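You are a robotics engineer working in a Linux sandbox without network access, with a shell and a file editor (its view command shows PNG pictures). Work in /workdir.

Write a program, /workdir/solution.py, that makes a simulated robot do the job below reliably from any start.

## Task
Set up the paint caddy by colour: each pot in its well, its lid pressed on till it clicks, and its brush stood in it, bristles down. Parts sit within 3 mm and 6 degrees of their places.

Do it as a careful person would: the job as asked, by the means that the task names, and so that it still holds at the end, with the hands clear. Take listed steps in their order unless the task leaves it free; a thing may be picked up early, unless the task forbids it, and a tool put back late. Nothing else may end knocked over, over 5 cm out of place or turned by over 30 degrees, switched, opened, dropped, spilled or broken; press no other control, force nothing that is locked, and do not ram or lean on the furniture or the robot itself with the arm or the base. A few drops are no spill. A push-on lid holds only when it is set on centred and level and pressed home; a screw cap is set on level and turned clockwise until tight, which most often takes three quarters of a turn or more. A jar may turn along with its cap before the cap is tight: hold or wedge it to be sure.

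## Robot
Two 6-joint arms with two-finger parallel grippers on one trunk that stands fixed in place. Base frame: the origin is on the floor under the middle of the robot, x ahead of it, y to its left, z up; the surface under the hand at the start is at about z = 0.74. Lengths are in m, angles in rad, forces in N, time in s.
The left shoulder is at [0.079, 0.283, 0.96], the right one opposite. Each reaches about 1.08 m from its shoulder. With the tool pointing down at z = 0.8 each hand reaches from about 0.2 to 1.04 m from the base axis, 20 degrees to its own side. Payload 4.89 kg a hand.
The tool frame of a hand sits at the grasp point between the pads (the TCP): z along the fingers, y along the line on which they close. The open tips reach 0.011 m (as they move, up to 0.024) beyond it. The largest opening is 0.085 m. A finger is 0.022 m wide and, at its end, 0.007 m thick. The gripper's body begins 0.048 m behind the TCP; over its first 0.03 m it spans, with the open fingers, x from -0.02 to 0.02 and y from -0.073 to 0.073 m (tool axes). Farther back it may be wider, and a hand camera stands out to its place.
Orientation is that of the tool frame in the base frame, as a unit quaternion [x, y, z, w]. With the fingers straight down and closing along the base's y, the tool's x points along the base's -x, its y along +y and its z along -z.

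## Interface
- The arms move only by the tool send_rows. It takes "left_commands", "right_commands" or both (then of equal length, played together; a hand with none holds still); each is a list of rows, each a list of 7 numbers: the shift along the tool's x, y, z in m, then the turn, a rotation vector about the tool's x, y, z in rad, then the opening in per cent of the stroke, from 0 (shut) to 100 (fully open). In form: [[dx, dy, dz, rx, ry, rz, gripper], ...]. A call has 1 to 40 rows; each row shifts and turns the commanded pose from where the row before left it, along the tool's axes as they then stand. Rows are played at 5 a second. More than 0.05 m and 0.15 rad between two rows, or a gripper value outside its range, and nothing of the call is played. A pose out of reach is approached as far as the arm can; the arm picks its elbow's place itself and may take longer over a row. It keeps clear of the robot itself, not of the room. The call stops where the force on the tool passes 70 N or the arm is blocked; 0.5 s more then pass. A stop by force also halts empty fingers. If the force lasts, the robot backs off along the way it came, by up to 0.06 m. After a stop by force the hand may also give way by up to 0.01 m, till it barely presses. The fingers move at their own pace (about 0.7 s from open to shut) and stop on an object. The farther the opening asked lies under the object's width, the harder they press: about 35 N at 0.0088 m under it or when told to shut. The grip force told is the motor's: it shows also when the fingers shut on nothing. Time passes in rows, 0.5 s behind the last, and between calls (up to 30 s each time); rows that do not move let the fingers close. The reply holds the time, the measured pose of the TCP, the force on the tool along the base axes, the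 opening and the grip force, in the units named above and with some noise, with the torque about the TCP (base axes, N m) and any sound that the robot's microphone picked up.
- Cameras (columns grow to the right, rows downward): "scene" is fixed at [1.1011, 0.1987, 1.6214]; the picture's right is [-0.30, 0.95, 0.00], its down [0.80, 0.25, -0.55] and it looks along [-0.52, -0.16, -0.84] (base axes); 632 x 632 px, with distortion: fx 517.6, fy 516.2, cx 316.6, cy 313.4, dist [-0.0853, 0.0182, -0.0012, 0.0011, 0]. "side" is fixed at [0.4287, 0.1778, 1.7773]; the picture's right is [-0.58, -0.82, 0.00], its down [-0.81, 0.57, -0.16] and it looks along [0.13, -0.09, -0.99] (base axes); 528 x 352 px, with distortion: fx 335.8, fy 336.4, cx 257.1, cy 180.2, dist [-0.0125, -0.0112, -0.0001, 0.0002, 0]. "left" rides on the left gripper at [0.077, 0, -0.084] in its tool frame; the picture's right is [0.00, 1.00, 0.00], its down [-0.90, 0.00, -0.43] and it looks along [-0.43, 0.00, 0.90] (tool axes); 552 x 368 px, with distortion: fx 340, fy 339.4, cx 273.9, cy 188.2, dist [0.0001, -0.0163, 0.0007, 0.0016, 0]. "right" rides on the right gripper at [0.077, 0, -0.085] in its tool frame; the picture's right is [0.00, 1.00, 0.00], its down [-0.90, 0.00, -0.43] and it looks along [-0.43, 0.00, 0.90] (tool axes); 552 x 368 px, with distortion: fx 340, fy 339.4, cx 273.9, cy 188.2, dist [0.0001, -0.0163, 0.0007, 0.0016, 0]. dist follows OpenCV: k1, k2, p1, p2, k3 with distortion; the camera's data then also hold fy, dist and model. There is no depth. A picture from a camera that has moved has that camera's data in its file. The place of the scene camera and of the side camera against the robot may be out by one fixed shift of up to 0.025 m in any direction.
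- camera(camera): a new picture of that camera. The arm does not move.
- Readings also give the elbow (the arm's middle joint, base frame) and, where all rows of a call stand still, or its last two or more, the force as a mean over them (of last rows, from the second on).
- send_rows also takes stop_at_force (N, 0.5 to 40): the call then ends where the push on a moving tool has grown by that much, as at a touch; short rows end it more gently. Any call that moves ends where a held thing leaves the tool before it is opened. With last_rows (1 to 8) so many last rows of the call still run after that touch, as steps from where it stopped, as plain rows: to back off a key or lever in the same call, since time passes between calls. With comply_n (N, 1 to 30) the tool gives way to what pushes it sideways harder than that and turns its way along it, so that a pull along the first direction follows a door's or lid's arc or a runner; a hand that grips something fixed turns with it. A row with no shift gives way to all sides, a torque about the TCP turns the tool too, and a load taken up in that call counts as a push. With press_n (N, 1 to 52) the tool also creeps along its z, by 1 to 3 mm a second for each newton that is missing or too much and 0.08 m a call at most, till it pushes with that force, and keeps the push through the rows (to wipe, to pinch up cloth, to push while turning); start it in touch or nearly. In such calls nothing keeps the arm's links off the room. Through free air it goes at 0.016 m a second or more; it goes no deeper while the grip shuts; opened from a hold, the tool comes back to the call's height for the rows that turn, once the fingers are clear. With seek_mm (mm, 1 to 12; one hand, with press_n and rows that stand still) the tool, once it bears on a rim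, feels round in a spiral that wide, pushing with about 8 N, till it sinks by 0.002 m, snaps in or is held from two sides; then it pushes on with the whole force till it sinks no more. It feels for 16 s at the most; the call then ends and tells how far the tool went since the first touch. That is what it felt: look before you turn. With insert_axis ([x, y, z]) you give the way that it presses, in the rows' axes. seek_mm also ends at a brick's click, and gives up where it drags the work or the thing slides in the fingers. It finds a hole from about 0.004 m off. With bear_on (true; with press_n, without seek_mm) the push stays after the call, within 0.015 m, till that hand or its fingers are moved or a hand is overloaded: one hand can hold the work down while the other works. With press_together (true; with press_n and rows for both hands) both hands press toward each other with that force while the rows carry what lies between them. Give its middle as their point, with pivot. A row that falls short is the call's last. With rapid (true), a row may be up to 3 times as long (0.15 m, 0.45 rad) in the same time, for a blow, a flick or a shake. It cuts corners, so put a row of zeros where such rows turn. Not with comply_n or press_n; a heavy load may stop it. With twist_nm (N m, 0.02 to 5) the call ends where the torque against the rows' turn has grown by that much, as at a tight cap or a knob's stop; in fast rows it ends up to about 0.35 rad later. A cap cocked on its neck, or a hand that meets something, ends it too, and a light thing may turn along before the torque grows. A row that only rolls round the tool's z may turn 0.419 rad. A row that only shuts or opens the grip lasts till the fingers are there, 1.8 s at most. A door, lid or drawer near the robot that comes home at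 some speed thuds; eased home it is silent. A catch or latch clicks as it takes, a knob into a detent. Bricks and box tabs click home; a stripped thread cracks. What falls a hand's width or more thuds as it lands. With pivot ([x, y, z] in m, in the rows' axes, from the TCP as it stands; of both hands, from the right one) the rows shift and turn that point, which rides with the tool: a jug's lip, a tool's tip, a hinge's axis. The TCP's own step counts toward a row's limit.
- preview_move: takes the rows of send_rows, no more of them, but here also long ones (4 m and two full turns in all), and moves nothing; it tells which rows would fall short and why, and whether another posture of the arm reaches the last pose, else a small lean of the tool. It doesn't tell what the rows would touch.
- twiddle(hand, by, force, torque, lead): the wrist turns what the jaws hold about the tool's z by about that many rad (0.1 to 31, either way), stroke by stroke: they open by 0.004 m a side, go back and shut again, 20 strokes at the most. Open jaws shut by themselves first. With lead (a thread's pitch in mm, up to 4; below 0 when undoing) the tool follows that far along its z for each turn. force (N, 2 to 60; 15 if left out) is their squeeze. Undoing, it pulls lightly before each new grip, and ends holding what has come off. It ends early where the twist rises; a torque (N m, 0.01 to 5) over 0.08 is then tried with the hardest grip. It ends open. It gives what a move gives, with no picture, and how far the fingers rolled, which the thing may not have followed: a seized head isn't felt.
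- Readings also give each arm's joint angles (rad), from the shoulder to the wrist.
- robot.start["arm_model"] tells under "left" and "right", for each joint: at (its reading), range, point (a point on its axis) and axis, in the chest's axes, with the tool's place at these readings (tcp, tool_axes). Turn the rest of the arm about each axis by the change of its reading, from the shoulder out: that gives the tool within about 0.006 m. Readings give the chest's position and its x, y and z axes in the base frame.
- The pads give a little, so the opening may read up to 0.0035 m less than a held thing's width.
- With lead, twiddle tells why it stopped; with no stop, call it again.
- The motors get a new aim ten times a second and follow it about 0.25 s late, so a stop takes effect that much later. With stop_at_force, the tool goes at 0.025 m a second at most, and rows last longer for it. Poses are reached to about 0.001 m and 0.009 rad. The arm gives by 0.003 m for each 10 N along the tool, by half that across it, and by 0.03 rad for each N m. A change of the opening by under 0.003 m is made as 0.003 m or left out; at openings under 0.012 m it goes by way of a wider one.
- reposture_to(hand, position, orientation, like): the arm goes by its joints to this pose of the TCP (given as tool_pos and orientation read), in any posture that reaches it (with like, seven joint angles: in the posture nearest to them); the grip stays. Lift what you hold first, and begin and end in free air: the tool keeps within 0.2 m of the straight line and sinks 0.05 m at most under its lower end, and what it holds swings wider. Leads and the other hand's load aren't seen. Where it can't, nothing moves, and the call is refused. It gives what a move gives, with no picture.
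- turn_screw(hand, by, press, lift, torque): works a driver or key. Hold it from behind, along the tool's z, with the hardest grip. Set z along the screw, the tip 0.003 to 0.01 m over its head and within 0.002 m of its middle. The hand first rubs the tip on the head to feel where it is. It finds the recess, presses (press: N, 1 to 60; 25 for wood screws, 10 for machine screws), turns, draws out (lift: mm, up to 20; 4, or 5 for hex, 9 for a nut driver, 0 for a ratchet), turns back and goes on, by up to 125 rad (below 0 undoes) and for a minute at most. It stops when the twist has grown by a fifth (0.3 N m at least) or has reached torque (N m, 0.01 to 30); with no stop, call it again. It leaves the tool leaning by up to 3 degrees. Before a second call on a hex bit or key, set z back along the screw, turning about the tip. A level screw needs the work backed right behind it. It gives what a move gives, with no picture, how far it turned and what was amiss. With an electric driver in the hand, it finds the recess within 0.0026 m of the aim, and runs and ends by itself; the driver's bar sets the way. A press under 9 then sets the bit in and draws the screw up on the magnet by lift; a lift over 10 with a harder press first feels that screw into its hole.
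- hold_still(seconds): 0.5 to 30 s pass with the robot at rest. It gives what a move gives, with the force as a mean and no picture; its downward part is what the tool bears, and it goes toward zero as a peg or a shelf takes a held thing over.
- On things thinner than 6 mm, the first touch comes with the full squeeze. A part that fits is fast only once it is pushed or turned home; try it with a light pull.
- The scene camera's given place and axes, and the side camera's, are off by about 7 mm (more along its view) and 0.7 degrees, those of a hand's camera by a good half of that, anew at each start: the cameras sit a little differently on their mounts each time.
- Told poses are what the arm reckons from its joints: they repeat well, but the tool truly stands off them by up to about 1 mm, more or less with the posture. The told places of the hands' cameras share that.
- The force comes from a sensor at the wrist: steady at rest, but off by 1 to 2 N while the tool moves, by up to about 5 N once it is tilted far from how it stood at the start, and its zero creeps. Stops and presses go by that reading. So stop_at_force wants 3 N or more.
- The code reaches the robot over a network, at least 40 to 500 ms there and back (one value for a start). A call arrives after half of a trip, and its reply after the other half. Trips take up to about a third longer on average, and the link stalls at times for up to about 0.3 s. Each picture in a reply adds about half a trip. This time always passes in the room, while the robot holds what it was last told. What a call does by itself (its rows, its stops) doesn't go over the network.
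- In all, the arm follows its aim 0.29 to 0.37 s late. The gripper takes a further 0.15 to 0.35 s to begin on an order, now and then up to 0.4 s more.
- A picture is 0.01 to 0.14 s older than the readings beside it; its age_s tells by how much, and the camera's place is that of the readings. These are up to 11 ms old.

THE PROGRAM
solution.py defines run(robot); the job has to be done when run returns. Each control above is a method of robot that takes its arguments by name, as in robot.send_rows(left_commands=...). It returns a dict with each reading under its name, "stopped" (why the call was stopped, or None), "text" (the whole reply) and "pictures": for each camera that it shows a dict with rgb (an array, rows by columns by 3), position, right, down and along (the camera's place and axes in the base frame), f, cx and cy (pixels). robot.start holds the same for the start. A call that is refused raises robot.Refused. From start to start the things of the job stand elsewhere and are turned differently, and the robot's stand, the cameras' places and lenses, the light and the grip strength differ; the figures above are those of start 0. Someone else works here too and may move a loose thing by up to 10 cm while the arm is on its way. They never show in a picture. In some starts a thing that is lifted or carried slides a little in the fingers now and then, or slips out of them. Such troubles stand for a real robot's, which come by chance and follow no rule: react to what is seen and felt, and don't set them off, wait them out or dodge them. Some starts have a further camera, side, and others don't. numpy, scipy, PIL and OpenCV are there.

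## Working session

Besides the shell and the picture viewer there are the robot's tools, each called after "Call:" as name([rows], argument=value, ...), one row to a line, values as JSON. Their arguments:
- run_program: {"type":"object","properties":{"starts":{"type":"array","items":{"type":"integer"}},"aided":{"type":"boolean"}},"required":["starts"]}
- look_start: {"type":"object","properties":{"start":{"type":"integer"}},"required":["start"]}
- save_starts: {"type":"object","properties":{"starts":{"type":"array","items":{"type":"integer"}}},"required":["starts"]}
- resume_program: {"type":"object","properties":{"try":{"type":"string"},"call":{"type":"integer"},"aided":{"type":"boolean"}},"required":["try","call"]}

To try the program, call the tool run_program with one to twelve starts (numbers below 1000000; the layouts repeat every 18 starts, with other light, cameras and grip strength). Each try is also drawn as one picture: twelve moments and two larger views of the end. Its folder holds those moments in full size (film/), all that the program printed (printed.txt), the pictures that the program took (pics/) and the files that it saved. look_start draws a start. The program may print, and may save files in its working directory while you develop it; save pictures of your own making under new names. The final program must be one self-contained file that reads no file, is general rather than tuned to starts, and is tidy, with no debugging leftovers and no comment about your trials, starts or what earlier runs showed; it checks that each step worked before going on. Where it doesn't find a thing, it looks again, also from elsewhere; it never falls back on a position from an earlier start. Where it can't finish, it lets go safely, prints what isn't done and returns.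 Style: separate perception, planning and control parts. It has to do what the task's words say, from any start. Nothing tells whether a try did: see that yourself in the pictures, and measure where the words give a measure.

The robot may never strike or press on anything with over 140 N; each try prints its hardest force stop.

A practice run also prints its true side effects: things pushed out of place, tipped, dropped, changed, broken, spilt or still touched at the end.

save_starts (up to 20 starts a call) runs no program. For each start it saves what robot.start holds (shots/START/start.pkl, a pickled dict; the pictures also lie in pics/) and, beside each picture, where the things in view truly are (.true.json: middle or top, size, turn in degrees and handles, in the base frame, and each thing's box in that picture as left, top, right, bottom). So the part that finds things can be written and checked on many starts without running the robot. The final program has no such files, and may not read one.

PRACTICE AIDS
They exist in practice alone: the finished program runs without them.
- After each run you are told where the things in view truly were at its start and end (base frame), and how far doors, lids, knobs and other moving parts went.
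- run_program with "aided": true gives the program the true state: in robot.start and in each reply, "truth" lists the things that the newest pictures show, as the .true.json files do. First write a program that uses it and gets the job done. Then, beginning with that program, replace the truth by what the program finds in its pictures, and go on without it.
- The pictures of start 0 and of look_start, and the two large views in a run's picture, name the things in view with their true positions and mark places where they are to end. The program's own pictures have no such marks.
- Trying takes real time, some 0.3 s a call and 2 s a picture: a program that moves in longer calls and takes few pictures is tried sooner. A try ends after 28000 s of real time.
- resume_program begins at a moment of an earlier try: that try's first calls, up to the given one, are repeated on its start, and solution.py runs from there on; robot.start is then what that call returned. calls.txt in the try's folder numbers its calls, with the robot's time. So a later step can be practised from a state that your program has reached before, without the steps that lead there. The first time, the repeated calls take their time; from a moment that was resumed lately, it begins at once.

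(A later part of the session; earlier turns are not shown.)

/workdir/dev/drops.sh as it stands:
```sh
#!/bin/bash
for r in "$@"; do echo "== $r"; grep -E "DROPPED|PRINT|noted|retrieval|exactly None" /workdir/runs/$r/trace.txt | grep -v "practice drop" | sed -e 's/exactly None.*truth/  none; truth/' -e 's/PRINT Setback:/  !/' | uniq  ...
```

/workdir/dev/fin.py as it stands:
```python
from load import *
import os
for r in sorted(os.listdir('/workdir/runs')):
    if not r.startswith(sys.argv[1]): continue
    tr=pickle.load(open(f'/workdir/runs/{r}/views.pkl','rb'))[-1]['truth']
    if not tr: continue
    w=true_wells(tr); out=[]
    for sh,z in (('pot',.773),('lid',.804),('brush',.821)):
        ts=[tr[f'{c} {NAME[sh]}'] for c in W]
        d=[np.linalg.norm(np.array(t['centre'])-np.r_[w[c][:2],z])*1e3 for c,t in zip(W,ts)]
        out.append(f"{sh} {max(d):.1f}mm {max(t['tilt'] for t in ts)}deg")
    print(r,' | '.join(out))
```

```bash
cd /workdir; sed -n 330,944p src/b_see.py
```

```text
        weights = 1 / (1 + ((misfit - jacobian @ step) / tolerance) ** 2) ** 2
    return step, misfit - jacobian @ step


# ---- pots, lids and brushes -----------------------------------------------------------------

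FARTHEST_SHIFT = 0.14

# How freely a fit may shift a part along three axes and turn it about them.
STANDING = (0.01, 0.01, 0.0003, 1e-6, 1e-6, 1e-6)
RACKED = (0.01, 0.01, 0.0003, 0.02, 0.02, 1e-6)
SLIDING = (0.003, 0.003, 0.01, 0.003, 1e-6, 1e-6)
IN_GRIP = (0.003, 0.003, 0.01, 0.003, 0.2, 1e-6)
RESTING = (0.004, 0.004, 0.0005, 0.02, 0.02, 0.05)
ANY_POSE = (0.01, 0.01, 0.01, 0.2, 0.2, 0.2)


@dataclass
class Sighting:
    """A fitted part, and the shares of its edges that the pictures confirm or should have shown."""

    part: Part
    outline: float
    mouth: float
    mouth_missing: float

    @property
    def score(self):
        return self.outline + self.mouth


def fit_part(views, part, spread, axes=np.eye(3), reaches=(6, 4, 2.5, 2.5)):
    """Move a part onto its edges; spread says how freely it shifts and turns about the axes."""
    kinds = [("outline", outline_edges, 1.0),
             ("mouth", mouth_edges, 1.5) if part.shape.mouths else ("seam", seam_edges, 1.0)]
    so_far = np.zeros(6)
    for reach in reaches:
        pivot = part.at(part.shape.grip_height)
        rows, misfits, origins, in_view = [], [], [], dict.fromkeys(("outline", "mouth", "seam"), 0)
        for view in views:
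            for kind, expected, weight in kinds:
                edges = expected(part.shape, part.foot[None], part.axis[None], view.eye, 48)
                points, across, distance, count = trace(view, edges, part.colour, reach, kind)
                scale = weight / view.pixel_size(points)
                rows.append(np.c_[across @ axes, np.cross(points - pivot, across) @ axes]
                            * scale[:, None])
                misfits.append(distance * scale)
                origins += [kind] * len(points)
                in_view[kind] += count
        step, left = robust_step(np.vstack(rows), np.concatenate(misfits), spread, so_far,
                                 0.4 * reach)
        so_far += step
        turn = turn_by(axes @ step[3:])
        part = replace(part, foot=pivot + axes @ step[:3] + turn @ (part.foot - pivot),
                       axis=turn @ part.axis)
    tolerance = max(1.5, 0.0007 / views[0].pixel_size(part.middle))
    confirmed = np.array(origins, str)[np.abs(left) < tolerance]
    outline, mouth = (np.sum(confirmed == kind) for kind in ("outline", "mouth"))
    mouth_due = max(in_view["mouth"], 30)
    return Sighting(part, outline / max(in_view["outline"], 30), mouth / mouth_due,
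                    (in_view["mouth"] - mouth) / mouth_due)


def likeness(view, shape, colour, feet, axes, slack=0.0025, mouths=True):
    """How well the picture agrees with each of several poses of a part, up to 1."""
    index = COLOURS.index(colour)

    def agreement(edges, agrees):
        margin = np.maximum(slack, 2.2 * view.pixel_size(edges.points))[..., None] * edges.across
        inner, outer = edges.points - margin, edges.points + margin
        seen = edges.valid & (view.labels_at(inner) != HIDDEN) & (view.labels_at(outer) != HIDDEN)
        return (np.sum(seen * agrees(inner, outer), axis=1)
                / np.maximum(seen.sum(axis=1), 0.6 * edges.valid.sum(axis=1) + 1))

    def colour_ends(inner, outer):
        return (view.labels_at(inner) == index) * 1.0 - (view.labels_at(outer) == index)

    def darker_inside(inner, outer):
        inside = view.brightness_at(inner)
        return (view.brightness_at(outer) > 1.25 * inside) & (inside < 0.7 * max(PAINT[colour]))

    score = agreement(outline_edges(shape, feet, axes, view.eye, 14), colour_ends)
    if mouths and shape.mouths:
        mouth = agreement(mouth_edges(shape, feet, axes, view.eye, 16), darker_inside)
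        score += (mouth - score) * (0.6 if shape is POT else 0.35)
    return score


def mouth_darkness(view, part):
    """Brightness of a part's opening, as a share of that of its colour in full light."""
    radius, height, _ = part.shape.mouths[0]
    spots = part.at(height) + 0.5 * radius * circle(8) @ turn_onto(UP, part.axis).T
    return np.median(view.brightness_at(spots)) / max(PAINT[part.colour])


def rim_colour(view, part):
    """The paint that the face round a part's opening shows."""
    rim = (part.shape.profile[-1][0] - 0.001) * circle(16) @ turn_onto(UP, part.axis).T
    return nearest_colour(np.median(view.rgb_at(part.at(part.shape.height) + rim[None])[0], axis=0))


def convincing(view, sighting, near, stacked):
    """Whether the picture really shows the part; right where it is expected, less proof will do.

    Stacked, its outline merges with the same colour under it.
    """
    part = sighting.part
    rigour = 0.82 if near is not None and norm(level(part.foot - near)) < 0.004 else 1.0
    if not stacked and sighting.outline < rigour * {POT: 0.25, LID: 0.75, BRUSH: 0.7}[part.shape]:
        return False
    return part.shape is BRUSH or (sighting.mouth > rigour * 0.72 and mouth_darkness(view, part) < 0.5
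                                   and rim_colour(view, part) == part.colour)


def find_upright(view, shape, colour, z, near=None, stacked=False):
    """Sightings of an upright part with its foot at height z, the best first."""
    sighted_at = z + (shape.mouths[0][1] if shape.mouths else shape.grip_height)
    cell, spread = (0.002, RACKED) if shape is BRUSH else (0.003, STANDING)
    vague = stacked or shape is BRUSH
    starts = []
    for pixels in view.blobs(colour):
        places = view.onto_height(pixels[::max(1, len(pixels) // 3000)], sighted_at)[:, :2]
        if near is not None:
            places = places[norm(places - near[:2]) < FARTHEST_SHIFT]
        places = np.unique(np.rint(places / cell), axis=0) * cell
        if not 12 < len(places) < 5000:
            continue
        feet = np.c_[places, np.full(len(places), z)]
        score = likeness(view, shape, colour, feet, np.tile(UP, (len(feet), 1)))
        for _ in range(3 if vague else 1):
            if score.max() > (0.3 if vague else 0.6):
                starts.append(feet[score.argmax()])
                score[norm(feet - starts[-1]) < 0.005] = 0
    if near is not None and shape is BRUSH:
        starts.append(near)
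    sightings = [fit_part([view], Part(shape, colour, foot), spread) for foot in starts]
    return sorted((sighting for sighting in sightings if convincing(view, sighting, near, stacked)),
                  key=lambda sighting: -sighting.score)


def shows_handle(views, brush):
    """Whether a standing brush's handle shows in its colour, and ends where it should."""
    def coloured(views, low, high):
        points = brush.at(np.linspace(low, high, 8)[:, None, None]) + 0.004 * circle(6)
        labels = np.array([view.labels_at(points) for view in views])
        return np.sum(labels == COLOURS.index(brush.colour)) / max(np.sum(labels != HIDDEN), 24)

    without = [view.ignoring([brush], None, brush.colour) for view in views]
    return coloured(views, 0.09, 0.135) > 0.65 and coloured(without, 0.148, 0.158) < 0.4


def find_resting(view, expected):
    """A part as it shows from close by, if it still rests where it was; else None."""
    sighting = fit_part([view], expected, RESTING, reaches=(12, 8, 4, 2.5))
    part = sighting.part
    if part.shape is BRUSH:
        part = replace(part, foot=part.at(dot(expected.middle - part.middle, part.axis)))
    return part if sighting.score > 0.4 and part.matches(expected, 0.007, 0.15) else None


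def poses_in_grip(view, expected, options):
    """Feet and axes of a held part after some shifts (across, sideways and down) and pivots."""
    shape, closing = expected.shape, view.tool.axes[:, 1]
    axes = turn_by(options[:, 3:] * closing) @ expected.axis
    shifts = options[:, :3] @ [np.cross(closing, expected.axis), closing, -expected.axis]
    return expected.at(shape.grip_height) + shifts - shape.grip_height * axes, axes


def handle_end(view, brush):
    """The line of sight to where a held brush's handle ends, or None.

    There its colour first gets weaker: beyond, the shiny ferrule may mirror the same colour.
    """
    start, closing = brush.at(0.095), view.tool.axes[:, 1]
    onward = unit(np.cross(start - view.eye, closing))
    onward *= np.sign(dot(onward, -brush.axis))
    line = start + np.arange(400)[:, None] * 0.5 * view.pixel_size(start) * onward
    rgb = np.median(view.rgb_at(line[:, None] + np.outer(np.linspace(-1, 1, 5), 0.0012 * closing)), axis=1)
    strength = dot(tint(rgb), unit(tint(PAINT[brush.colour])))
    falls = strength[8:-16] < 0.8 * strength[:-24]
    first = falls.argmax()
    if not falls[first] or nearest_colour(rgb[first]) != brush.colour:
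        return None
    steepest = np.argmax(strength[first:first + 12] - strength[first + 4:first + 16])
    return unit(line[first + 2 + steepest] - view.eye)


def sharpness(view, edges):
    """For each pose, the share of its edges at which the picture changes abruptly."""
    pixel = view.pixel_size(edges.points)[..., None] * edges.across
    samples = [view.rgb_at(edges.points + count * pixel) for count in (-4.5, -1.5, 1.5, 4.5)]
    inner, middle, outer = norm(np.diff(samples, axis=0))
    sharp = np.clip((middle - (inner + outer) / 2) / 0.06, 0, 1)
    return np.sum(sharp * edges.valid, axis=1) / np.maximum(edges.valid.sum(axis=1), 10)


def find_held_brush(view, expected):
    """A held brush as the two ends of its handle show it, or None."""
    sight = handle_end(view, expected)
    if sight is None or seen_end_on(expected, view.tool):
        return None
    options = grid((-0.005, 0, 0.005), np.arange(-0.003, 0.0031, 0.0006),
                   np.arange(-0.016, 0.0301, 0.0005), np.arange(-0.6, 0.601, 0.01))
    feet, axes = poses_in_grip(view, expected, options)
    radius, height = BRUSH.profile[0]
    ends = feet + height * axes + radius * unit(np.cross(axes, np.cross(view.eye - feet, axes)))
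    fitting = np.abs(dot(ends - view.eye, np.cross(sight, view.tool.axes[:, 1]))) < 0.0004
    if not fitting.any():
        return None
    feet, axes = feet[fitting], axes[fitting]
    score = sharpness(view, seam_edges(BRUSH, feet, axes, view.eye, 48))
    best = np.argmax(score - 0.3 * np.tanh(norm(options[fitting] * (200, 50, 30, 10))))
    if score[best] < 0.6:
        return None
    brush = replace(expected, foot=feet[best], axis=axes[best])
    return fit_part([view], brush, IN_GRIP, view.tool.axes, (3, 2.5)).part


def find_held(view, expected):
    """The part between the pads, which may have slid or pivoted there, or None."""
    shape, tool = expected.shape, view.tool
    if shape is BRUSH:
        return find_held_brush(view, expected)
    options = grid(np.arange(-0.012, 0.013, 0.002), [0], np.arange(-0.012, 0.025, 0.002),
                   np.arange(-0.6, 0.61, 0.1))
    feet, axes = poses_in_grip(view, expected, options)
    score = likeness(view, shape, expected.colour, feet, axes)
    best = np.argmax(score - norm(options * (6, 0, 3, 0.15)))
    kept, moved = (fit_part([view], start, IN_GRIP, tool.axes, (8, 6, 4, 4, 2.5, 2.5))
                   for start in (expected, replace(expected, foot=feet[best], axis=axes[best])))
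    free = moved if moved.score > kept.score + 0.05 else kept
    if angle_between(free.part.axis, expected.axis) < (0.045 if shape is POT else 0.07):
        foot = free.part.at(shape.grip_height) - shape.grip_height * expected.axis
        free = fit_part([view], replace(expected, foot=foot), SLIDING, tool.axes, (2.5, 2.5))
    return free.part if free.score > 0.9 else None


# ---- parts that have fallen -----------------------------------------------------------------

def colour_clouds(views, colour, places):
    """Clumps of those places that the views agree on showing in a colour, the clearest first."""
    votes = np.zeros(len(places))
    for view in views:
        labels = view.labels_at(places)
        votes += np.where(labels == COLOURS.index(colour), 1.0, -1.5 * (labels != HIDDEN))
    places, votes = places[votes >= 2], votes[votes >= 2]
    clouds = []
    while len(places) and len(clouds) < 3:
        best = places[votes == votes.max()]
        near = norm(places - best[np.argmin(norm(best - np.median(best, axis=0)))]) < 0.075
        cloud = places[near & (votes >= 0.5 * votes.max())]
        if len(cloud) >= 10:
            clouds.append(cloud)
        places, votes = places[~near], votes[~near]
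    return clouds


def guess_pose(views, shape, colour, cloud, freedom, mouths, count=600):
    """The likeliest pose of a part that fills a cloud of places, its axis kept to some base axes."""
    random = np.random.default_rng(0)
    heart_height = 0.1 if shape is BRUSH else shape.height / 2
    hearts = cloud.mean(axis=0) + random.normal(0, 0.004, (count, 3))
    hearts[:, 2] = random.uniform(cloud[:, 2].min(), cloud[:, 2].mean() + 0.005, count)
    axes = unit(random.normal(size=(count, 3)))
    if shape is BRUSH:
        along = np.linalg.svd(cloud - cloud.mean(axis=0), full_matrices=False)[2][0]
        axes = unit(0.3 * axes + np.sign(axes[:, :1]) * along)
    for slack in shape.radius * np.array([0.4, 0.3, 0.25, 0.2, 0.15, 0.1, 0.1]):
        axes = unit(axes * freedom)
        feet = hearts - heart_height * axes
        score = sum(likeness(view, shape, colour, feet, axes, max(slack, 0.0025), mouths)
                    for view in views)
        best = np.argsort(-score)[:count // 15]
        part = Part(shape, colour, feet[best[0]], axes[best[0]])
        parents = random.choice(best, count)
        hearts = hearts[parents] + random.normal(0, 0.3 * max(slack, 0.004), (count, 3))
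        axes = axes[parents] + random.normal(0, 12 * slack, (count, 3))
    return part


def guess_poses(views, shape, colour, cloud):
    """Poses that a part in a cloud of places may have: standing, lying or leaning, either way round."""
    searches = [((0, 0, 1), False), ((1, 1, 0), False), ((1, 1, 1), False), ((1, 1, 1), True)]
    parts = [guess_pose(views, shape, colour, cloud, *search) for search in searches]
    low, high = shape.profile[0][1], shape.profile[-1][1]
    return parts + [replace(part, foot=part.at(low + high), axis=-part.axis) for part in parts]


def doubt(views, sighting):
    """How much speaks against a sighting: rims that don't show, or a pot's mouth that isn't dark."""
    part = sighting.part
    brightness = [mouth_darkness(view, part) for view in views if part.shape is POT
                  and dot(unit(view.eye - part.at(POT.height)), part.axis) > 0.12]
    return sighting.mouth_missing + np.interp(np.mean(brightness or 0), (0.4, 0.7), (0, 1))


def locate(views, guesses):
    """The sighting that the views bear out best, starting from some guessed poses, or None."""
    sightings = [fit_part(views, guess, ANY_POSE, reaches=(8, 6, 4, 2.5, 2.5)) for guess in guesses]
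    best = max(sightings, key=lambda sighting: sighting.score - doubt(views, sighting))
< truncated lines 301-308 >
...cle(6)]))
        feet = goal.at(HOLE_HEIGHT) - HOLE_HEIGHT * axes
        sighting = locate(views, [Part(*goal.key, foot, axis) for foot, axis in zip(feet, axes)])
        if sighting and sighting.part.matches(goal, 0.009, 0.3):
            brush = sighting.part
    return brush if shows_handle(views, brush) else None


# ---- the caddy ------------------------------------------------------------------------------

def ring_maps(view, z, cell=0.003):
    """For each colour, how much each place at height z looks like the middle of its ring."""
    xs, ys = np.arange(0.3, 1.15, cell), np.arange(-0.6, 0.6, cell)
    places = grid(xs, ys, [z]).reshape(len(xs), len(ys), 3)
    labels = view.labels_at(places)
    offsets = np.arange(-15, 16) * cell
    radius = np.hypot(*np.meshgrid(offsets, offsets))

    def share(label, low, high):
        band = ((radius > low) & (radius < high)).astype(np.float32)
        return cv2.filter2D((labels == label).astype(np.float32), -1, band / band.sum())

    wood = share(WOOD, RING_RADIUS + 0.002, RING_RADIUS + 0.008)
    return places, {colour: wood * share(index, RING_RADIUS - 0.007, RING_RADIUS - 0.001)
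                    for index, colour in enumerate(COLOURS)}


def find_wells(views, z):
    """The middle of each colour's ring, where one shows clearly."""
    wells, best = {}, dict.fromkeys(COLOURS, 0.5)
    for view in views:
        places, maps = ring_maps(view, z)
        for colour, scores in maps.items():
            if scores.max() > best[colour]:
                best[colour] = scores.max()
                wells[colour] = places.reshape(-1, 3)[scores.argmax()]
    return wells


def fit_ring(view, centre, colour):
    """The exact middle of a ring that lies near centre, or None."""
    for reach in (8, 4, 2.5):
        points, across, distance, _ = trace(view, ring_edges(centre, view.eye), colour, reach, "ring")
        size = view.pixel_size(points)
        step, left = robust_step(across[:, :2] / size[:, None], distance / size, (0.01, 0.01),
                                 np.zeros(2), 0.4 * reach)
        centre = centre + np.r_[step, 0]
    return centre if np.sum(np.abs(left) < 1.5) > 28 else None


def move_rigidly(wells, seen):
    """All wells moved along with the ones that were seen, or None if those disagree."""
    old, new = (np.array([source[colour] for colour in seen]) for source in (wells, seen))
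    a, b = level(old - old.mean(axis=0)), level(new - new.mean(axis=0))
    turn = turn_by(np.arctan2(np.cross(a, b)[:, 2].sum(), dot(a, b).sum() + 1e-9) * UP)
    if norm(a @ turn.T - b).max() > 0.004:
        return None
    shift = level(new.mean(axis=0) - turn @ old.mean(axis=0))
    return {colour: turn @ well + shift for colour, well in wells.items()}


def calibrate(views, wells):
    """Fit a hand camera's mount and the wells together to the rings, seen from several sides.

    Gives the mount, the wells, and for each view the share of the rings' edges that it confirms.
    """
    spread = np.r_[[0.008] * 3, [0.008] * 3, 0.005, [0.02] * 10, 0.0003]
    values = np.zeros(len(spread))
    for reach in (14, 10, 6, 4, 2.5, 2.5):
        rows, misfits, origins, in_view = [], [], [], np.zeros(len(views))
        for number, view in enumerate(views):
            view.remount(values[:6])
            for index, colour in enumerate(COLOURS):
                own = slice(7 + 2 * index, 9 + 2 * index)
                centre = wells[colour] + np.r_[values[own], values[6]]
                edges = ring_edges(centre, view.eye, RING_RADIUS + values[-1])
                points, across, distance, count = trace(view, edges, colour, reach, "ring")
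                row = np.zeros((len(points), len(spread)))
                row[:, :3] = -across @ view.axes
                row[:, 3:6] = -np.cross(points - view.eye, across) @ view.axes
                row[:, 6], row[:, own] = across[:, 2], across[:, :2]
                row[:, -1] = dot(across, points - centre) / RING_RADIUS
                size = view.pixel_size(points)
                rows.append(row / size[:, None])
                misfits.append(distance / size)
                origins += [number] * len(points)
                in_view[number] += count
        step, left = robust_step(np.vstack(rows), np.concatenate(misfits), spread, values,
                                 0.4 * reach)
        values += step
    confirmed = np.bincount(np.array(origins, int)[np.abs(left) < 1], minlength=len(views))
    fitted = {colour: wells[colour] + np.r_[values[7 + 2 * index:9 + 2 * index], values[6]]
              for index, colour in enumerate(COLOURS)}
    return values[:6], fitted, confirmed / np.maximum(in_view, 60)


# ---- the instruction card -------------------------------------------------------------------

def triangulate_marks(first, second):
    """Places of the distinct marks that two pictures share."""
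    sift = cv2.SIFT_create(contrastThreshold=0.02)
    features = [sift.detectAndCompute((view.rgb.mean(axis=2) * 170).clip(0, 255).astype(np.uint8),
                                      (view.labels != HIDDEN).astype(np.uint8))
                for view in (first, second)]
    (marks_a, codes_a), (marks_b, codes_b) = features
    if min(len(marks_a), len(marks_b)) < 2:
        return np.zeros((0, 3))
    pairs = [best for best, other in cv2.BFMatcher().knnMatch(codes_a, codes_b, k=2)
             if best.distance < 0.8 * other.distance]
    if not pairs:
        return np.zeros((0, 3))
    a = first.rays([marks_a[pair.queryIdx].pt for pair in pairs])
    b = second.rays([marks_b[pair.trainIdx].pt for pair in pairs])
    base, normal = second.eye - first.eye, np.cross(a, b)
    range_a = dot(np.cross(base, b), normal) / (dot(normal, normal) + 1e-12)
    meet = (np.abs(dot(base, unit(normal))) < 0.003) & (range_a > 0.12) & (range_a < 1.0)
    return (first.eye + a * range_a[:, None])[meet]


def find_card(marks):
    """A box whose face is the largest steep one that looks toward the robot, or None."""
    marks = marks[(marks[:, 2] > TABLE_Z + 0.02) & (np.abs(marks[:, 1]) < 0.65) & (marks[:, 0] < 1.4)]
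    if len(marks) < 12:
        return None
    a, b, c = marks[np.random.default_rng(0).integers(len(marks), size=(3, 2000))]
    normals = unit(np.cross(b - a, c - a))
    normals *= -np.sign(normals[:, :1])
    on_face = np.abs(marks @ normals.T - dot(a, normals)) < 0.007
    steep = (normals[:, 0] < -0.6) & (normals[:, 2] > -0.1)
    face = marks[on_face[:, np.argmax(on_face.sum(axis=0) * steep)]]
    if len(face) < 12:
        return None
    normal = np.linalg.svd(face - face.mean(axis=0), full_matrices=False)[2][2]
    normal *= -np.sign(normal[0])
    across = unit(np.cross(UP, normal))
    axes = np.column_stack([across, np.cross(normal, across), normal])
    low, high = np.percentile(face @ axes, (1, 99), axis=0)
    front = face.mean(axis=0) @ normal + 0.003
    low, high = np.r_[low[:2] - (0.025, 0.1), front - 0.2], np.r_[high[:2] + (0.025, 0.1), front]
    return Solid(axes @ (low + high) / 2, axes, tuple((high - low) / 2))


# ---- what stands where ----------------------------------------------------------------------

def rest_height(shape):
    return TABLE_Z + RACK_FLOOR * (shape is BRUSH)


class Scene:
    """What is known of the things on the table.

    A part is loose (upright on the table or in the rack), astray (in any other pose), placed,
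    or none of these: then it is held, or its whereabouts are unknown.
    """

    def __init__(self):
        self.loose, self.astray, self.placed = {}, {}, set()
        self.wells, self.clicked = {}, set()
        self.failed_grips = []
        self.rack = self.card = None
        self.front = 0.6    # the table reaches at least this near to the robot

    @property
    def caddy(self):
        return block_round(np.array(list(self.wells.values())), CADDY_HALF_SIZE, CADDY_HEIGHT)

    def goal(self, shape, colour):
        return Part(shape, colour, level(self.wells[colour]) + (TABLE_Z + shape.seat) * UP)

    def top_shape(self, colour):
        """The uppermost part that is in place in a well, or None."""
        return next((shape for shape in STACK[::-1] if (shape, colour) in self.placed), None)

    def fixtures(self):
        caddy = self.caddy if len(self.wells) == len(COLOURS) else None
        return [solid for solid in (caddy, self.rack, self.card) if solid]

    def parts(self, without=None):
        parts = [*self.loose.values(), *self.astray.values(), *(self.goal(*k) for k in self.placed)]
        return [part for part in parts if part.key != without]

    def solids(self, without=None):
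        return [part.solid for part in self.parts(without)] + self.fixtures()

    def knows(self, key):
        return any(part.key == key for part in self.parts())

    def forget(self, key):
        self.loose.pop(key, None)
        self.astray.pop(key, None)
        self.placed.discard(key)

    def note(self, part):
        """File a part by the pose in which it was seen. A lid counts as placed only by its click."""
        standing = Part(*part.key, level(part.middle) + rest_height(part.shape) * UP)
        self.forget(part.key)
        fast = part.shape is not LID or part.colour in self.clicked
        if fast and part.sits_at(self.goal(*part.key)):
            self.placed.add(part.key)
        elif part.matches(standing, 0.003, 0.1):
            self.loose[part.key] = standing
        else:
            self.astray[part.key] = part

    def note_click(self, lid):
        self.clicked.add(lid.colour)
        self.note(lid)

    def isolate(self, views, key):
        """The views with the card, the rings and all other known parts hidden."""
        known = self.parts(key) + [Part(RING, colour, well) for colour, well in self.wells.items()]
        return [view.ignoring(known, self.card, key[1]) for view in views]

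    def unexplained(self, views, key, places):
        """Clumps of the places that show in a part's colour though nothing known is there."""
        for solid in self.fixtures():
            places = places[solid.distance(places) > 0]
        return colour_clouds(self.isolate(views, key), key[1], places)

    def find_roughly(self, views, key):
        """Places where a part may be, in whatever pose."""
        places = grid(np.arange(0.3, 1.15, 0.006), np.arange(-0.7, 0.7, 0.006),
                      TABLE_Z + np.arange(0.005, 0.12, 0.006))
        return [cloud.mean(axis=0) for cloud in self.unexplained(views, key, places)]

    def find_exactly(self, views, key, near):
        """The pose of a part that several close views show near a place, or None."""
        goal = self.goal(*key)
        in_place = norm(level(goal.foot - near)) < 0.06 and self.find_in_place(views, goal)
        if in_place:
            return in_place
        span = np.arange(-0.1, 0.1, 0.003)
        places = grid(near[0] + span, near[1] + span, TABLE_Z + np.arange(0.002, 0.15, 0.003))
        isolated = self.isolate(views, key)
        for cloud in self.unexplained(views, key, places):
            if norm(level(cloud.mean(axis=0) - near)) < 0.06:
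                sighting = locate(isolated, guess_poses(isolated, *key, cloud))
                if sighting:
                    return sighting.part
        return None

    def find_loose(self, views, shape, colour, near=None):
        """A part that stands on the table or in the rack, where most views agree on it, or None."""
        z = rest_height(shape)
        taken = [solid for solid in self.fixtures() if shape is not BRUSH or solid is not self.rack]
        found = [sighting for view in views for sighting in find_upright(view, shape, colour, z, near)
                 if all(solid.distance(sighting.part.at(0.01)) > 0 for solid in taken)]
        if not found:
            return None
        feet = np.array([level(sighting.part.at(shape.grip_height)) + z * UP for sighting in found])
        weights = np.array([sighting.score ** 4 for sighting in found])
        support = (norm(feet[:, None] - feet) < 0.02) * weights
        group = support[np.argmax(support.sum(axis=1))]
        return Part(shape, colour, group @ feet / group.sum())

    def note_loose(self, views, keys, anywhere=False):
        """Update these loose parts; gives the keys of the ones that were seen."""
        seen = set()
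        for key in keys:
            near = None if anywhere or key not in self.loose else self.loose[key].foot
            part = self.find_loose(views, *key, near)
            if part:
                self.loose[key] = part
                seen.add(key)
        racked = [self.loose[key].foot for key in seen if key[0] is BRUSH]
        if len(racked) == len(COLOURS):
            self.rack = block_round(np.array(racked), RACK_HALF_SIZE, RACK_HEIGHT)
        return seen

    def note_layout(self, views):
        """Find the caddy, the loose parts, the rack and the card in a survey."""
        self.wells.update(find_wells(views, TABLE_Z + CADDY_HEIGHT))
        self.note_loose(views, [key for key in ALL_KEYS if key[0] is BRUSH])
        if self.card is None:
            marks = np.vstack([triangulate_marks(*pair) for pair in zip(views, views[1:])])
            for solid in self.solids():
                marks = marks[solid.distance(marks) > 0.015]
            self.card = find_card(marks)
        self.note_loose(views, ALL_KEYS, anywhere=True)
        self.front = min([part.foot[0] for part in self.parts()], default=self.front)

    def find_in_place(self, views, goal):
        """A part as the views show it standing at its goal, or None."""
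        if goal.shape is BRUSH:
            return find_in_lid(self.isolate(views, goal.key), goal)
        spread, shift = (STANDING, 0.005) if len(views) == 1 else (ANY_POSE, 0.007)
        sighting = fit_part(views, goal, spread, reaches=(8, 8, 6, 4, 2.5, 2.5))
        return goal if sighting.part.matches(goal, shift, 0.1) and sighting.mouth > 0.55 else None

    def note_caddy(self, view):
        """Follow the caddy by its empty rings, pots and lids; gives the middles that were seen."""
        rings = find_wells([view], TABLE_Z + CADDY_HEIGHT)
        seen = {}
        for colour, well in self.wells.items():
            shape = self.top_shape(colour)
            if shape is None:
                seen[colour] = fit_ring(view, rings.get(colour, well), colour)
            elif shape in (POT, LID):
                found = find_upright(view, shape, colour, TABLE_Z + shape.seat, well, stacked=True)
                seen[colour] = found[0].part.foot if found else None
        seen = {colour: middle for colour, middle in seen.items() if middle is not None}
        subsets = [seen] + [{c: seen[c] for c in seen if c != odd} for odd in seen if len(seen) > 2]
        for subset in filter(None, subsets):
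            moved = move_rigidly(self.wells, subset)
            if moved:
                self.wells = moved
                return subset
        return {}
```

```bash
cd /workdir/dev; ./drops.sh 021_start68 021_start69 021_start70 021_start71; python3 fin.py 021; cat hooks.py
```

```text
== 021_start68
   noted blue lid [0.94  0.108 0.804] [0. 0. 1.] placed err [-1.7, 1.1, 0.0] true_tilt 1
   noted green lid [0.875 0.049 0.804] [0. 0. 1.] placed err [-1.8, 0.1, 0.0] true_tilt 0
   noted yellow lid [0.857 0.134 0.804] [0. 0. 1.] placed err [-1.1, 0.5, 0.0] true_tilt 0
   noted orange lid [0.794 0.078 0.804] [0. 0. 1.] placed err [0.1, 0.6, 0.0] true_tilt 0
   noted red lid [0.775 0.163 0.804] [0. 0. 1.] placed err [-0.2, -0.0, 0.0] true_tilt 1
  ! the green brush does not stand right in its place.
   noted green brush [0.88  0.046 0.82 ] [ 0.08 -0.1   0.99] astray err [1.7, 0.1, -0.7] true_tilt 8
   retrieval left lean 17 slant 25 then None
  ! the red brush does not stand right in its place.
  ! the yellow brush does not stand right in its place.
  ! the orange brush does not stand right in its place.
   noted yellow brush [0.856 0.136 0.821] [0.   0.13 0.99] astray err [-0.9, -0.9, 0.3] true_tilt 7
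   retrieval left lean 13 slant 5 then None
   noted orange brush [0.794 0.068 0.822] [0.12 0.15 0.98] astray err [-1.4, -7.5, 0.6] true_tilt 7
   retrieval left lean 9 slant 2 then None
  ! the orange brush is no longer between the fingers.
   noted orange brush [0.793 0.076 0.82 ] [0. 0. 1.] placed err [-2.7, 0.6, 0.0] true_tilt 12
   noted red brush [0.773 0.159 0.821] [ 0.01 -0.05  1.  ] astray err [-1.4, -0.8, 0.2] true_tilt 4
   retrieval left lean 0 slant 3 then None
  ! the red brush is no longer between the fingers.
   noted red brush [0.773 0.159 0.821] [ 0.   -0.06  1.  ] astray err [-1.5, -0.9, 0.2] true_tilt 4
   retrieval left lean 0 slant 3 then None
  ! the orange brush does not stand right in its place.
   noted orange brush [0.795 0.074 0.821] [ 0.16 -0.11  0.98] astray err [-0.5, -1.1, 0.8] true_tilt 12
   retrieval left lean 0 slant 11 then None
  ! the orange brush is no longer between the fingers.
   noted orange brush [0.793 0.078 0.82 ] [0. 0. 1.] placed err [-3.4, 3.0, 0.0] true_tilt 12
  ! the orange brush does not stand right in its place.
   noted orange brush [0.796 0.07  0.818] [ 0.14 -0.01  0.99] astray err [-0.0, -5.0, -1.6] true_tilt 12
   retrieval left lean 0 slant 8 then None
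  ! the orange brush is no longer between the fingers.
   noted orange brush [0.793 0.078 0.82 ] [0. 0. 1.] placed err [-3.4, 3.0, 0.0] true_tilt 12
  ! the orange brush does not stand right in its place.
PRINT Not done: orange brush.
== 021_start69
   noted red lid [ 0.781 -0.167  0.804] [0. 0. 1.] placed err [-1.8, 0.3, 0.0] true_tilt 0
   noted orange lid [ 0.768 -0.079  0.804] [0. 0. 1.] placed err [-3.2, 1.5, 0.0] true_tilt 0
   noted yellow lid [ 0.701 -0.133  0.804] [0. 0. 1.] placed err [-1.4, 1.8, 0.0] true_tilt 0
   noted green lid [ 0.688 -0.051  0.804] [0. 0. 1.] placed err [-0.5, -1.7, 0.0] true_tilt 0
   noted blue lid [ 0.62  -0.104  0.804] [0. 0. 1.] placed err [-0.9, -2.8, 0.0] true_tilt 0
PRINT The caddy is set up.
== 021_start70
   noted blue lid [0.664 0.035 0.804] [0. 0. 1.] placed err [-2.2, -1.3, 0.0] true_tilt 0
   noted yellow lid [0.659 0.123 0.804] [0. 0. 1.] placed err [-1.7, -1.9, 0.0] true_tilt 0
   noted red lid [0.655 0.214 0.804] [0. 0. 1.] placed err [-1.9, 1.3, 0.0] true_tilt 0
   noted green lid [0.587 0.076 0.804] [0. 0. 1.] placed err [-2.4, -1.5, 0.0] true_tilt 0
   noted orange lid [0.583 0.166 0.804] [0. 0. 1.] placed err [-0.9, 1.8, 0.0] true_tilt 0
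  ! the orange brush does not stand right in its place.
   noted orange brush [0.585 0.163 0.821] [0.11 0.06 0.99] astray err [-0.9, -1.6, 0.3] true_tilt 7
   retrieval left lean 6 slant 1 then None
  ! the orange brush is no longer between the fingers.
  ! the left hand has met something on its way.
     none; truth ([0.588, 0.163, 0.82], 'tilt', 12, 'yaw', -72.0)
   noted orange brush [0.583 0.165 0.82 ] [0. 0. 1.] placed err [-4.6, 2.0, 0.0] true_tilt 12
  ! the red brush does not stand right in its place.
  ! the orange brush does not stand right in its place.
   noted red brush [0.656 0.214 0.821] [0.05 0.07 1.  ] astray err [-1.8, -1.8, 0.4] true_tilt 5
   retrieval left lean 3 slant 1 then None
   noted orange brush [0.584 0.163 0.82 ] [0. 0. 1.] placed err [-4.5, 0.1, 0.0] true_tilt 13
  ! the orange brush does not stand right in its place.
   noted orange brush [0.584 0.163 0.82 ] [0. 0. 1.] placed err [-4.5, 0.1, 0.0] true_tilt 13
  ! the orange brush does not stand right in its place.
   noted orange brush [0.584 0.163 0.82 ] [0. 0. 1.] placed err [-4.5, 0.1, 0.0] true_tilt 13
  ! the orange brush does not stand right in its place.
PRINT Not done: orange brush.
== 021_start71
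   noted blue lid [ 0.762 -0.043  0.804] [0. 0. 1.] placed err [-1.9, 1.0, 0.0] true_tilt 0
   noted green lid [ 0.713 -0.114  0.804] [0. 0. 1.] placed err [-1.2, 1.2, 0.0] true_tilt 0
   noted yellow lid [ 0.677 -0.037  0.804] [0. 0. 1.] placed err [1.2, -1.0, 0.0] true_tilt 0
   noted orange lid [ 0.628 -0.109  0.804] [0. 0. 1.] placed err [0.6, -0.6, -1.0] true_tilt 0
   noted red lid [ 0.589 -0.031  0.804] [0. 0. 1.] placed err [0.9, 0.4, 0.0] true_tilt 0
  ! the green brush does not stand right in its place.
   noted green brush [ 0.716 -0.115  0.82 ] [0. 0. 1.] placed err [3.0, -2.3, -1.0] true_tilt 9
  ! the red brush does not stand right in its place.
  ! the green brush does not stand right in its place.
   noted green brush [ 0.715 -0.113  0.817] [-0.05  0.15  0.99] astray err [3.1, -0.5, -3.6] true_tilt 10
   retrieval right lean 6 slant 3 then None
   noted red brush [ 0.587 -0.031  0.821] [-0.08  0.01  1.  ] astray err [2.2, -0.4, -0.5] true_tilt 4
   retrieval right lean 3 slant 2 then None
  ! the red brush is no longer between the fingers.
   noted red brush [ 0.587 -0.031  0.821] [-0.08  0.    1.  ] astray err [2.5, 0.2, -0.4] true_tilt 4
   retrieval right lean 3 slant 2 then None
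  ! the red brush is no longer between the fingers.
   noted red brush [ 0.588 -0.03   0.821] [-0.09 -0.    1.  ] astray err [2.6, 0.5, -0.3] true_tilt 4
   retrieval right lean 4 slant 1 then None
PRINT The caddy is set up.
021_start68 pot 0.9mm 0deg | lid 0.9mm 0deg | brush 4.0mm 12deg
021_start69 pot 1.8mm 0deg | lid 1.8mm 0deg | brush 2.6mm 0deg
021_start70 pot 1.4mm 0deg | lid 1.4mm 0deg | brush 4.6mm 13deg
021_start71 pot 1.2mm 0deg | lid 1.2mm 0deg | brush 1.8mm 0deg


# ---------------- DEV HOOKS ----------------
import pickle as _pk, traceback as _tb, time as _tm
_CUT=10; _SEED=1; _DROP={}
_LOG=[]; _TXT=[]; _TRUTH={}
def _say(*a): _TXT.append(' '.join(str(x) for x in a))
def _mm(v): return np.round(np.asarray(v)*1e3,1).tolist()
_NAME={'pot':'paint pot','lid':'funnel lid','brush':'chubby brush'}
def _err(p):
    t=_TRUTH.get(f'{p.colour} {_NAME[p.shape.name]}')
    return '' if t is None else f"err {_mm(p.middle-t['centre'])} true_tilt {t['tilt']}"
class _R:
    def __init__(s,r): s.r=r; s.start=r.start; s.Refused=r.Refused; s.n=0; s.t=0
    def send_rows(s,**k):
        r=s.r.send_rows(**k); s.n+=1; s.t=r['time']
        h='left' if 'left_commands' in k else 'right'; rows=np.array(k[h+'_commands'])
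        heard=[l for l in r['text'].splitlines() if l.startswith('heard')]
        _say(f"  #{s.n} t{r['time']:.0f} {h[0]} n{len(rows)} d{_mm(np.linalg.norm(rows[:,:3].sum(0)))} g{rows[-1,6]:.0f}",{a:b for a,b in k.items() if 'commands' not in a} or '', 'pos',r[h+'_tool_pos'],'F',r[h+'_ft_force'],'w',r[h+'_width'],r[h+'_grasp_force'],*heard,(r['stopped'] or '').replace('the force on the tool changed by as much as was asked','FORCE').split(';')[0])
        for t in r.get('truth') or []: _TRUTH[t['name']]=t
        return r
    def camera(s,**k):
        r=s.r.camera(**k); s.n+=1; _say(f"  #{s.n} cam",k['camera'],*[l for l in r['text'].splitlines() if l.startswith('heard')])
        for t in r.get('truth') or []: _TRUTH[t['name']]=t
        return r
    def __getattr__(s,n): return getattr(s.r,n)
def _wrap(cls,name,after=None,before=True):
    f=getattr(cls,name)
    def g(self,*a,**k):
        if before: _say(name,*[str(x) if isinstance(x,Part) else (x[1]+' '+x[0].name if isinstance(x,tuple) and x and isinstance(x[0],Shape) else getattr(x,'side','')) for x in a])
        out=f(self,*a,**k)
        if after: after(self,out,*a)
        return out
    setattr(cls,name,g)
def _looked(h,v): _LOG.append(dict(n=h.robot.n,side=h.side,pose=(h.pose.position,np.array(h.pose.axes)),width=h.width,mount=h.mount,white=v.white,truth=dict(_TRUTH),held=h.held and (h.held.shape.name,h.held.colour,h.held.foot,h.held.axis)))
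_wrap(Hand,'look',_looked,False)
_wrap(Hand,'look_at_held',lambda h,v:_say('   held in tool',_mm(h.pose.to_tool(h.held.at(h.held.shape.grip_height)[None])[0]),'tilt',round(float(np.degrees(h.held.tilt)),1),_err(h.held)),False)
def _surveyed(j,out,*a):
    c=j.scene.card; _say('   loose',len(j.scene.loose),'wells',len(j.scene.wells),'card',c and (c.centre.round(3).tolist(),c.axes[:,2].round(2).tolist(),np.round(c.half_size,3).tolist()))
_wrap(Job,'survey',lambda j,o:_say('   endsurvey'))
_wrap(Job,'begin',_surveyed)
_wrap(Job,'calibrate',lambda j,o,h:_say('   mount',_mm(h.mount),'ring z',round(j.scene.wells['red'][2],4)))
def _hovered(j,o,key):
    h,g=o; _say('   grip',h.side,'lean',round(float(np.degrees(np.arccos(min(1,-g.axes[2,2]))))),'roll',round(float(h.arm.posture(g)[1]),2),'gap',_mm(h.arm.clearance(g,hand_spheres(h.width),j.scene.solids(key))),_err(j.scene.loose[key]))
_wrap(Job,'hover',_hovered)
def _aimed(j,g,h):
    s=j.scene.top_shape(g.colour); _say('   goal',g.foot.round(4).tolist(),_err(Part(s,g.colour,level(g.foot)+(TABLE_Z+s.seat)*UP)) if s else '')
_wrap(Job,'aim',_aimed)
_wrap(Job,'line_up',lambda j,o,h,g:_say('   lined up: foot-goal',_mm(h.held.foot-g.foot),'tilt',round(float(np.degrees(h.held.tilt)),1)),False)
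def _tr(k):
    t=_TRUTH.get(f'{k[1]} {_NAME[k[0].name]}'); return t and (t['centre'],'tilt',t['tilt'],'yaw',t.get('yaw'))
_wrap(Job,'look_round',lambda j,o,*a:_say('   looked',a[0].round(3).tolist(),len(o)),False)
def _plan(j,o,part,plan):
    if plan is plan_retrieval:
        h,g,put,rest=o; _say('   retrieval',h.side,'lean',round(float(np.degrees(angle_between(g.axes[:,2],-UP)))),'slant',round(float(np.degrees(slant(g,part)))),'then',rest and (rest.middle.round(3).tolist(),round(float(np.degrees(rest.tilt)))))
_wrap(Job,'choose_hand',_plan,False)
for _n in ('install','insert','click_on','confirm','find_caddy','search','retrieve','set_down','put_back','inspect'): _wrap(Job,_n)
_wrap(Scene,'note',lambda s,o,p:_say('   noted',p,p.middle.round(3),p.axis.round(2),'astray' if p.key in s.astray else 'loose' if p.key in s.loose else 'placed',_err(p)),False)
_wrap(Scene,'find_roughly',lambda s,o,v,k:_say('   rough',[q.round(3).tolist() for q in o],'truth',_tr(k)),False)
_fp=fit_part; _LAST=[]
def fit_part(*a,**k):
    s=_fp(*a,**k); _LAST[:]=[s]+_LAST[:3]; return s
def _sg(s): return f'o{s.outline:.2f} m{s.mouth:.2f} x{s.mouth_missing:.2f} tilt {np.degrees(s.part.tilt):.1f} {_err(s.part)}'
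_wrap(Scene,'find_in_place',lambda s,o,v,g:_say('   placed?',g,bool(o),len(v),*([_err(g),'top',o and _mm(o.at(.142)-g.at(.142))] if g.shape is BRUSH else [_sg(_LAST[0]),'off',_mm(_LAST[0].part.middle-g.middle)])),False)
_wrap(Scene,'find_exactly',lambda s,o,*a:_say('   exactly',o,'truth',_tr(a[1])),False)
_wrap(Job,'grasp',lambda j,o,h,p,g:_say('   grasped',_sg(_LAST[0])[:26],'slant',round(float(np.degrees(slant(g,p))))),False)
_print=print
_N={'setbacks':0}
class _Cut(BaseException): pass
def print(*a):
    _say('PRINT',*a); _print(*a)
    if 'Setback' in a[0] and 'slipped' not in a[0]:
        _N['setbacks']+=1
        if _N['setbacks']>_CUT: raise _Cut()
_rng=np.random.default_rng(_SEED); _DROPPED=set()
_aim=Job.aim
def _aim_drop(j,h):
    key=h.held.key
    if key not in _DROPPED and _rng.random()<_DROP.get(key[0].name,0):
        _DROPPED.add(key); tr=h.travel
        def travel(goal,solids):
            del h.travel
            cs=[h.pose]+plan_route(h.arm,h.pose,goal,h.width,h.held,solids)
            ls=np.cumsum([0]+[norm(a.position-b.position) for a,b in zip(cs,cs[1:])]); at=_rng.uniform(0.05,_DROP.get('upto',1))*ls[-1]
            for i in range(1,len(cs)):
                if ls[i]<at:
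                    if not h.is_at(cs[i],.002,.015): h.move(cs[i])
                    continue
                p=h.arm.sweep(h.pose,cs[i],0.03); n=len(p.position)-1
                k=int((at-ls[i-1])/(ls[i]-ls[i-1])*n)
                inv=np.swapaxes(p.axes[:-1],1,2); st=np.c_[(inv@np.diff(p.position,axis=0)[...,None])[...,0],vector_of(inv@p.axes[1:])][:min(k+4,40)]
                op=opening_for(h.held,h.pose.axes)
                rows=[[*map(float,s),0 if m<k else 100*op/FULL_OPENING] for m,s in enumerate(st)]
                h._read(h.robot.send_rows(**{h.side+'_commands':rows})); part,h.held=h.held,None; h.opening=op
                _say('   DROPPED',part,'near',part.foot.round(3))
                raise Lost(part,'has slipped (practice drop)')
        h.travel=travel
    _DROPPED.add(key)
    return _aim(j,h)
Job.aim=_aim_drop
_release=Hand.release; _TILTED=set()
def _release_tilt(h):
    p=h.held
    if p.shape is BRUSH and p.tilt<.2 and p.key not in _TILTED and _rng.random()<_DROP.get('tilt',0):
        a=_rng.uniform(0,6.3); th=_rng.uniform(.06,.14)
        h.move(h.pose.shifted(.004*UP)); h.move(h.pose.turned(turn_by(th*np.array([np.cos(a),np.sin(a),0])),h.held.at(.053)))
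        h.advance(h.pose.shifted(-.006*UP),.0012,stop_at_force=4)
        _say('   TILTED',p,round(np.degrees(th),1))
    if p.shape is BRUSH and p.tilt<.2: _TILTED.add(p.key)
    _release(h)
Hand.release=_release_tilt
_run=run
def run(robot):
    global _rng
    _rng=np.random.default_rng([_SEED,int(1e4*abs(robot.start['left_tool_pos'][0]))])
    r=_R(robot); t0=_tm.process_time()
    try: _run(r)
    except _Cut: _print('cut off')
    except BaseException:
        _say(_tb.format_exc()); _print(_tb.format_exc()[-600:])
    _print('calls',r.n,'robot time',r.t,'cpu',round(_tm.process_time()-t0))
    open('trace.txt','w').write('\n'.join(_TXT)+'\n'); _pk.dump(_LOG,open('views.pkl','wb'))
```

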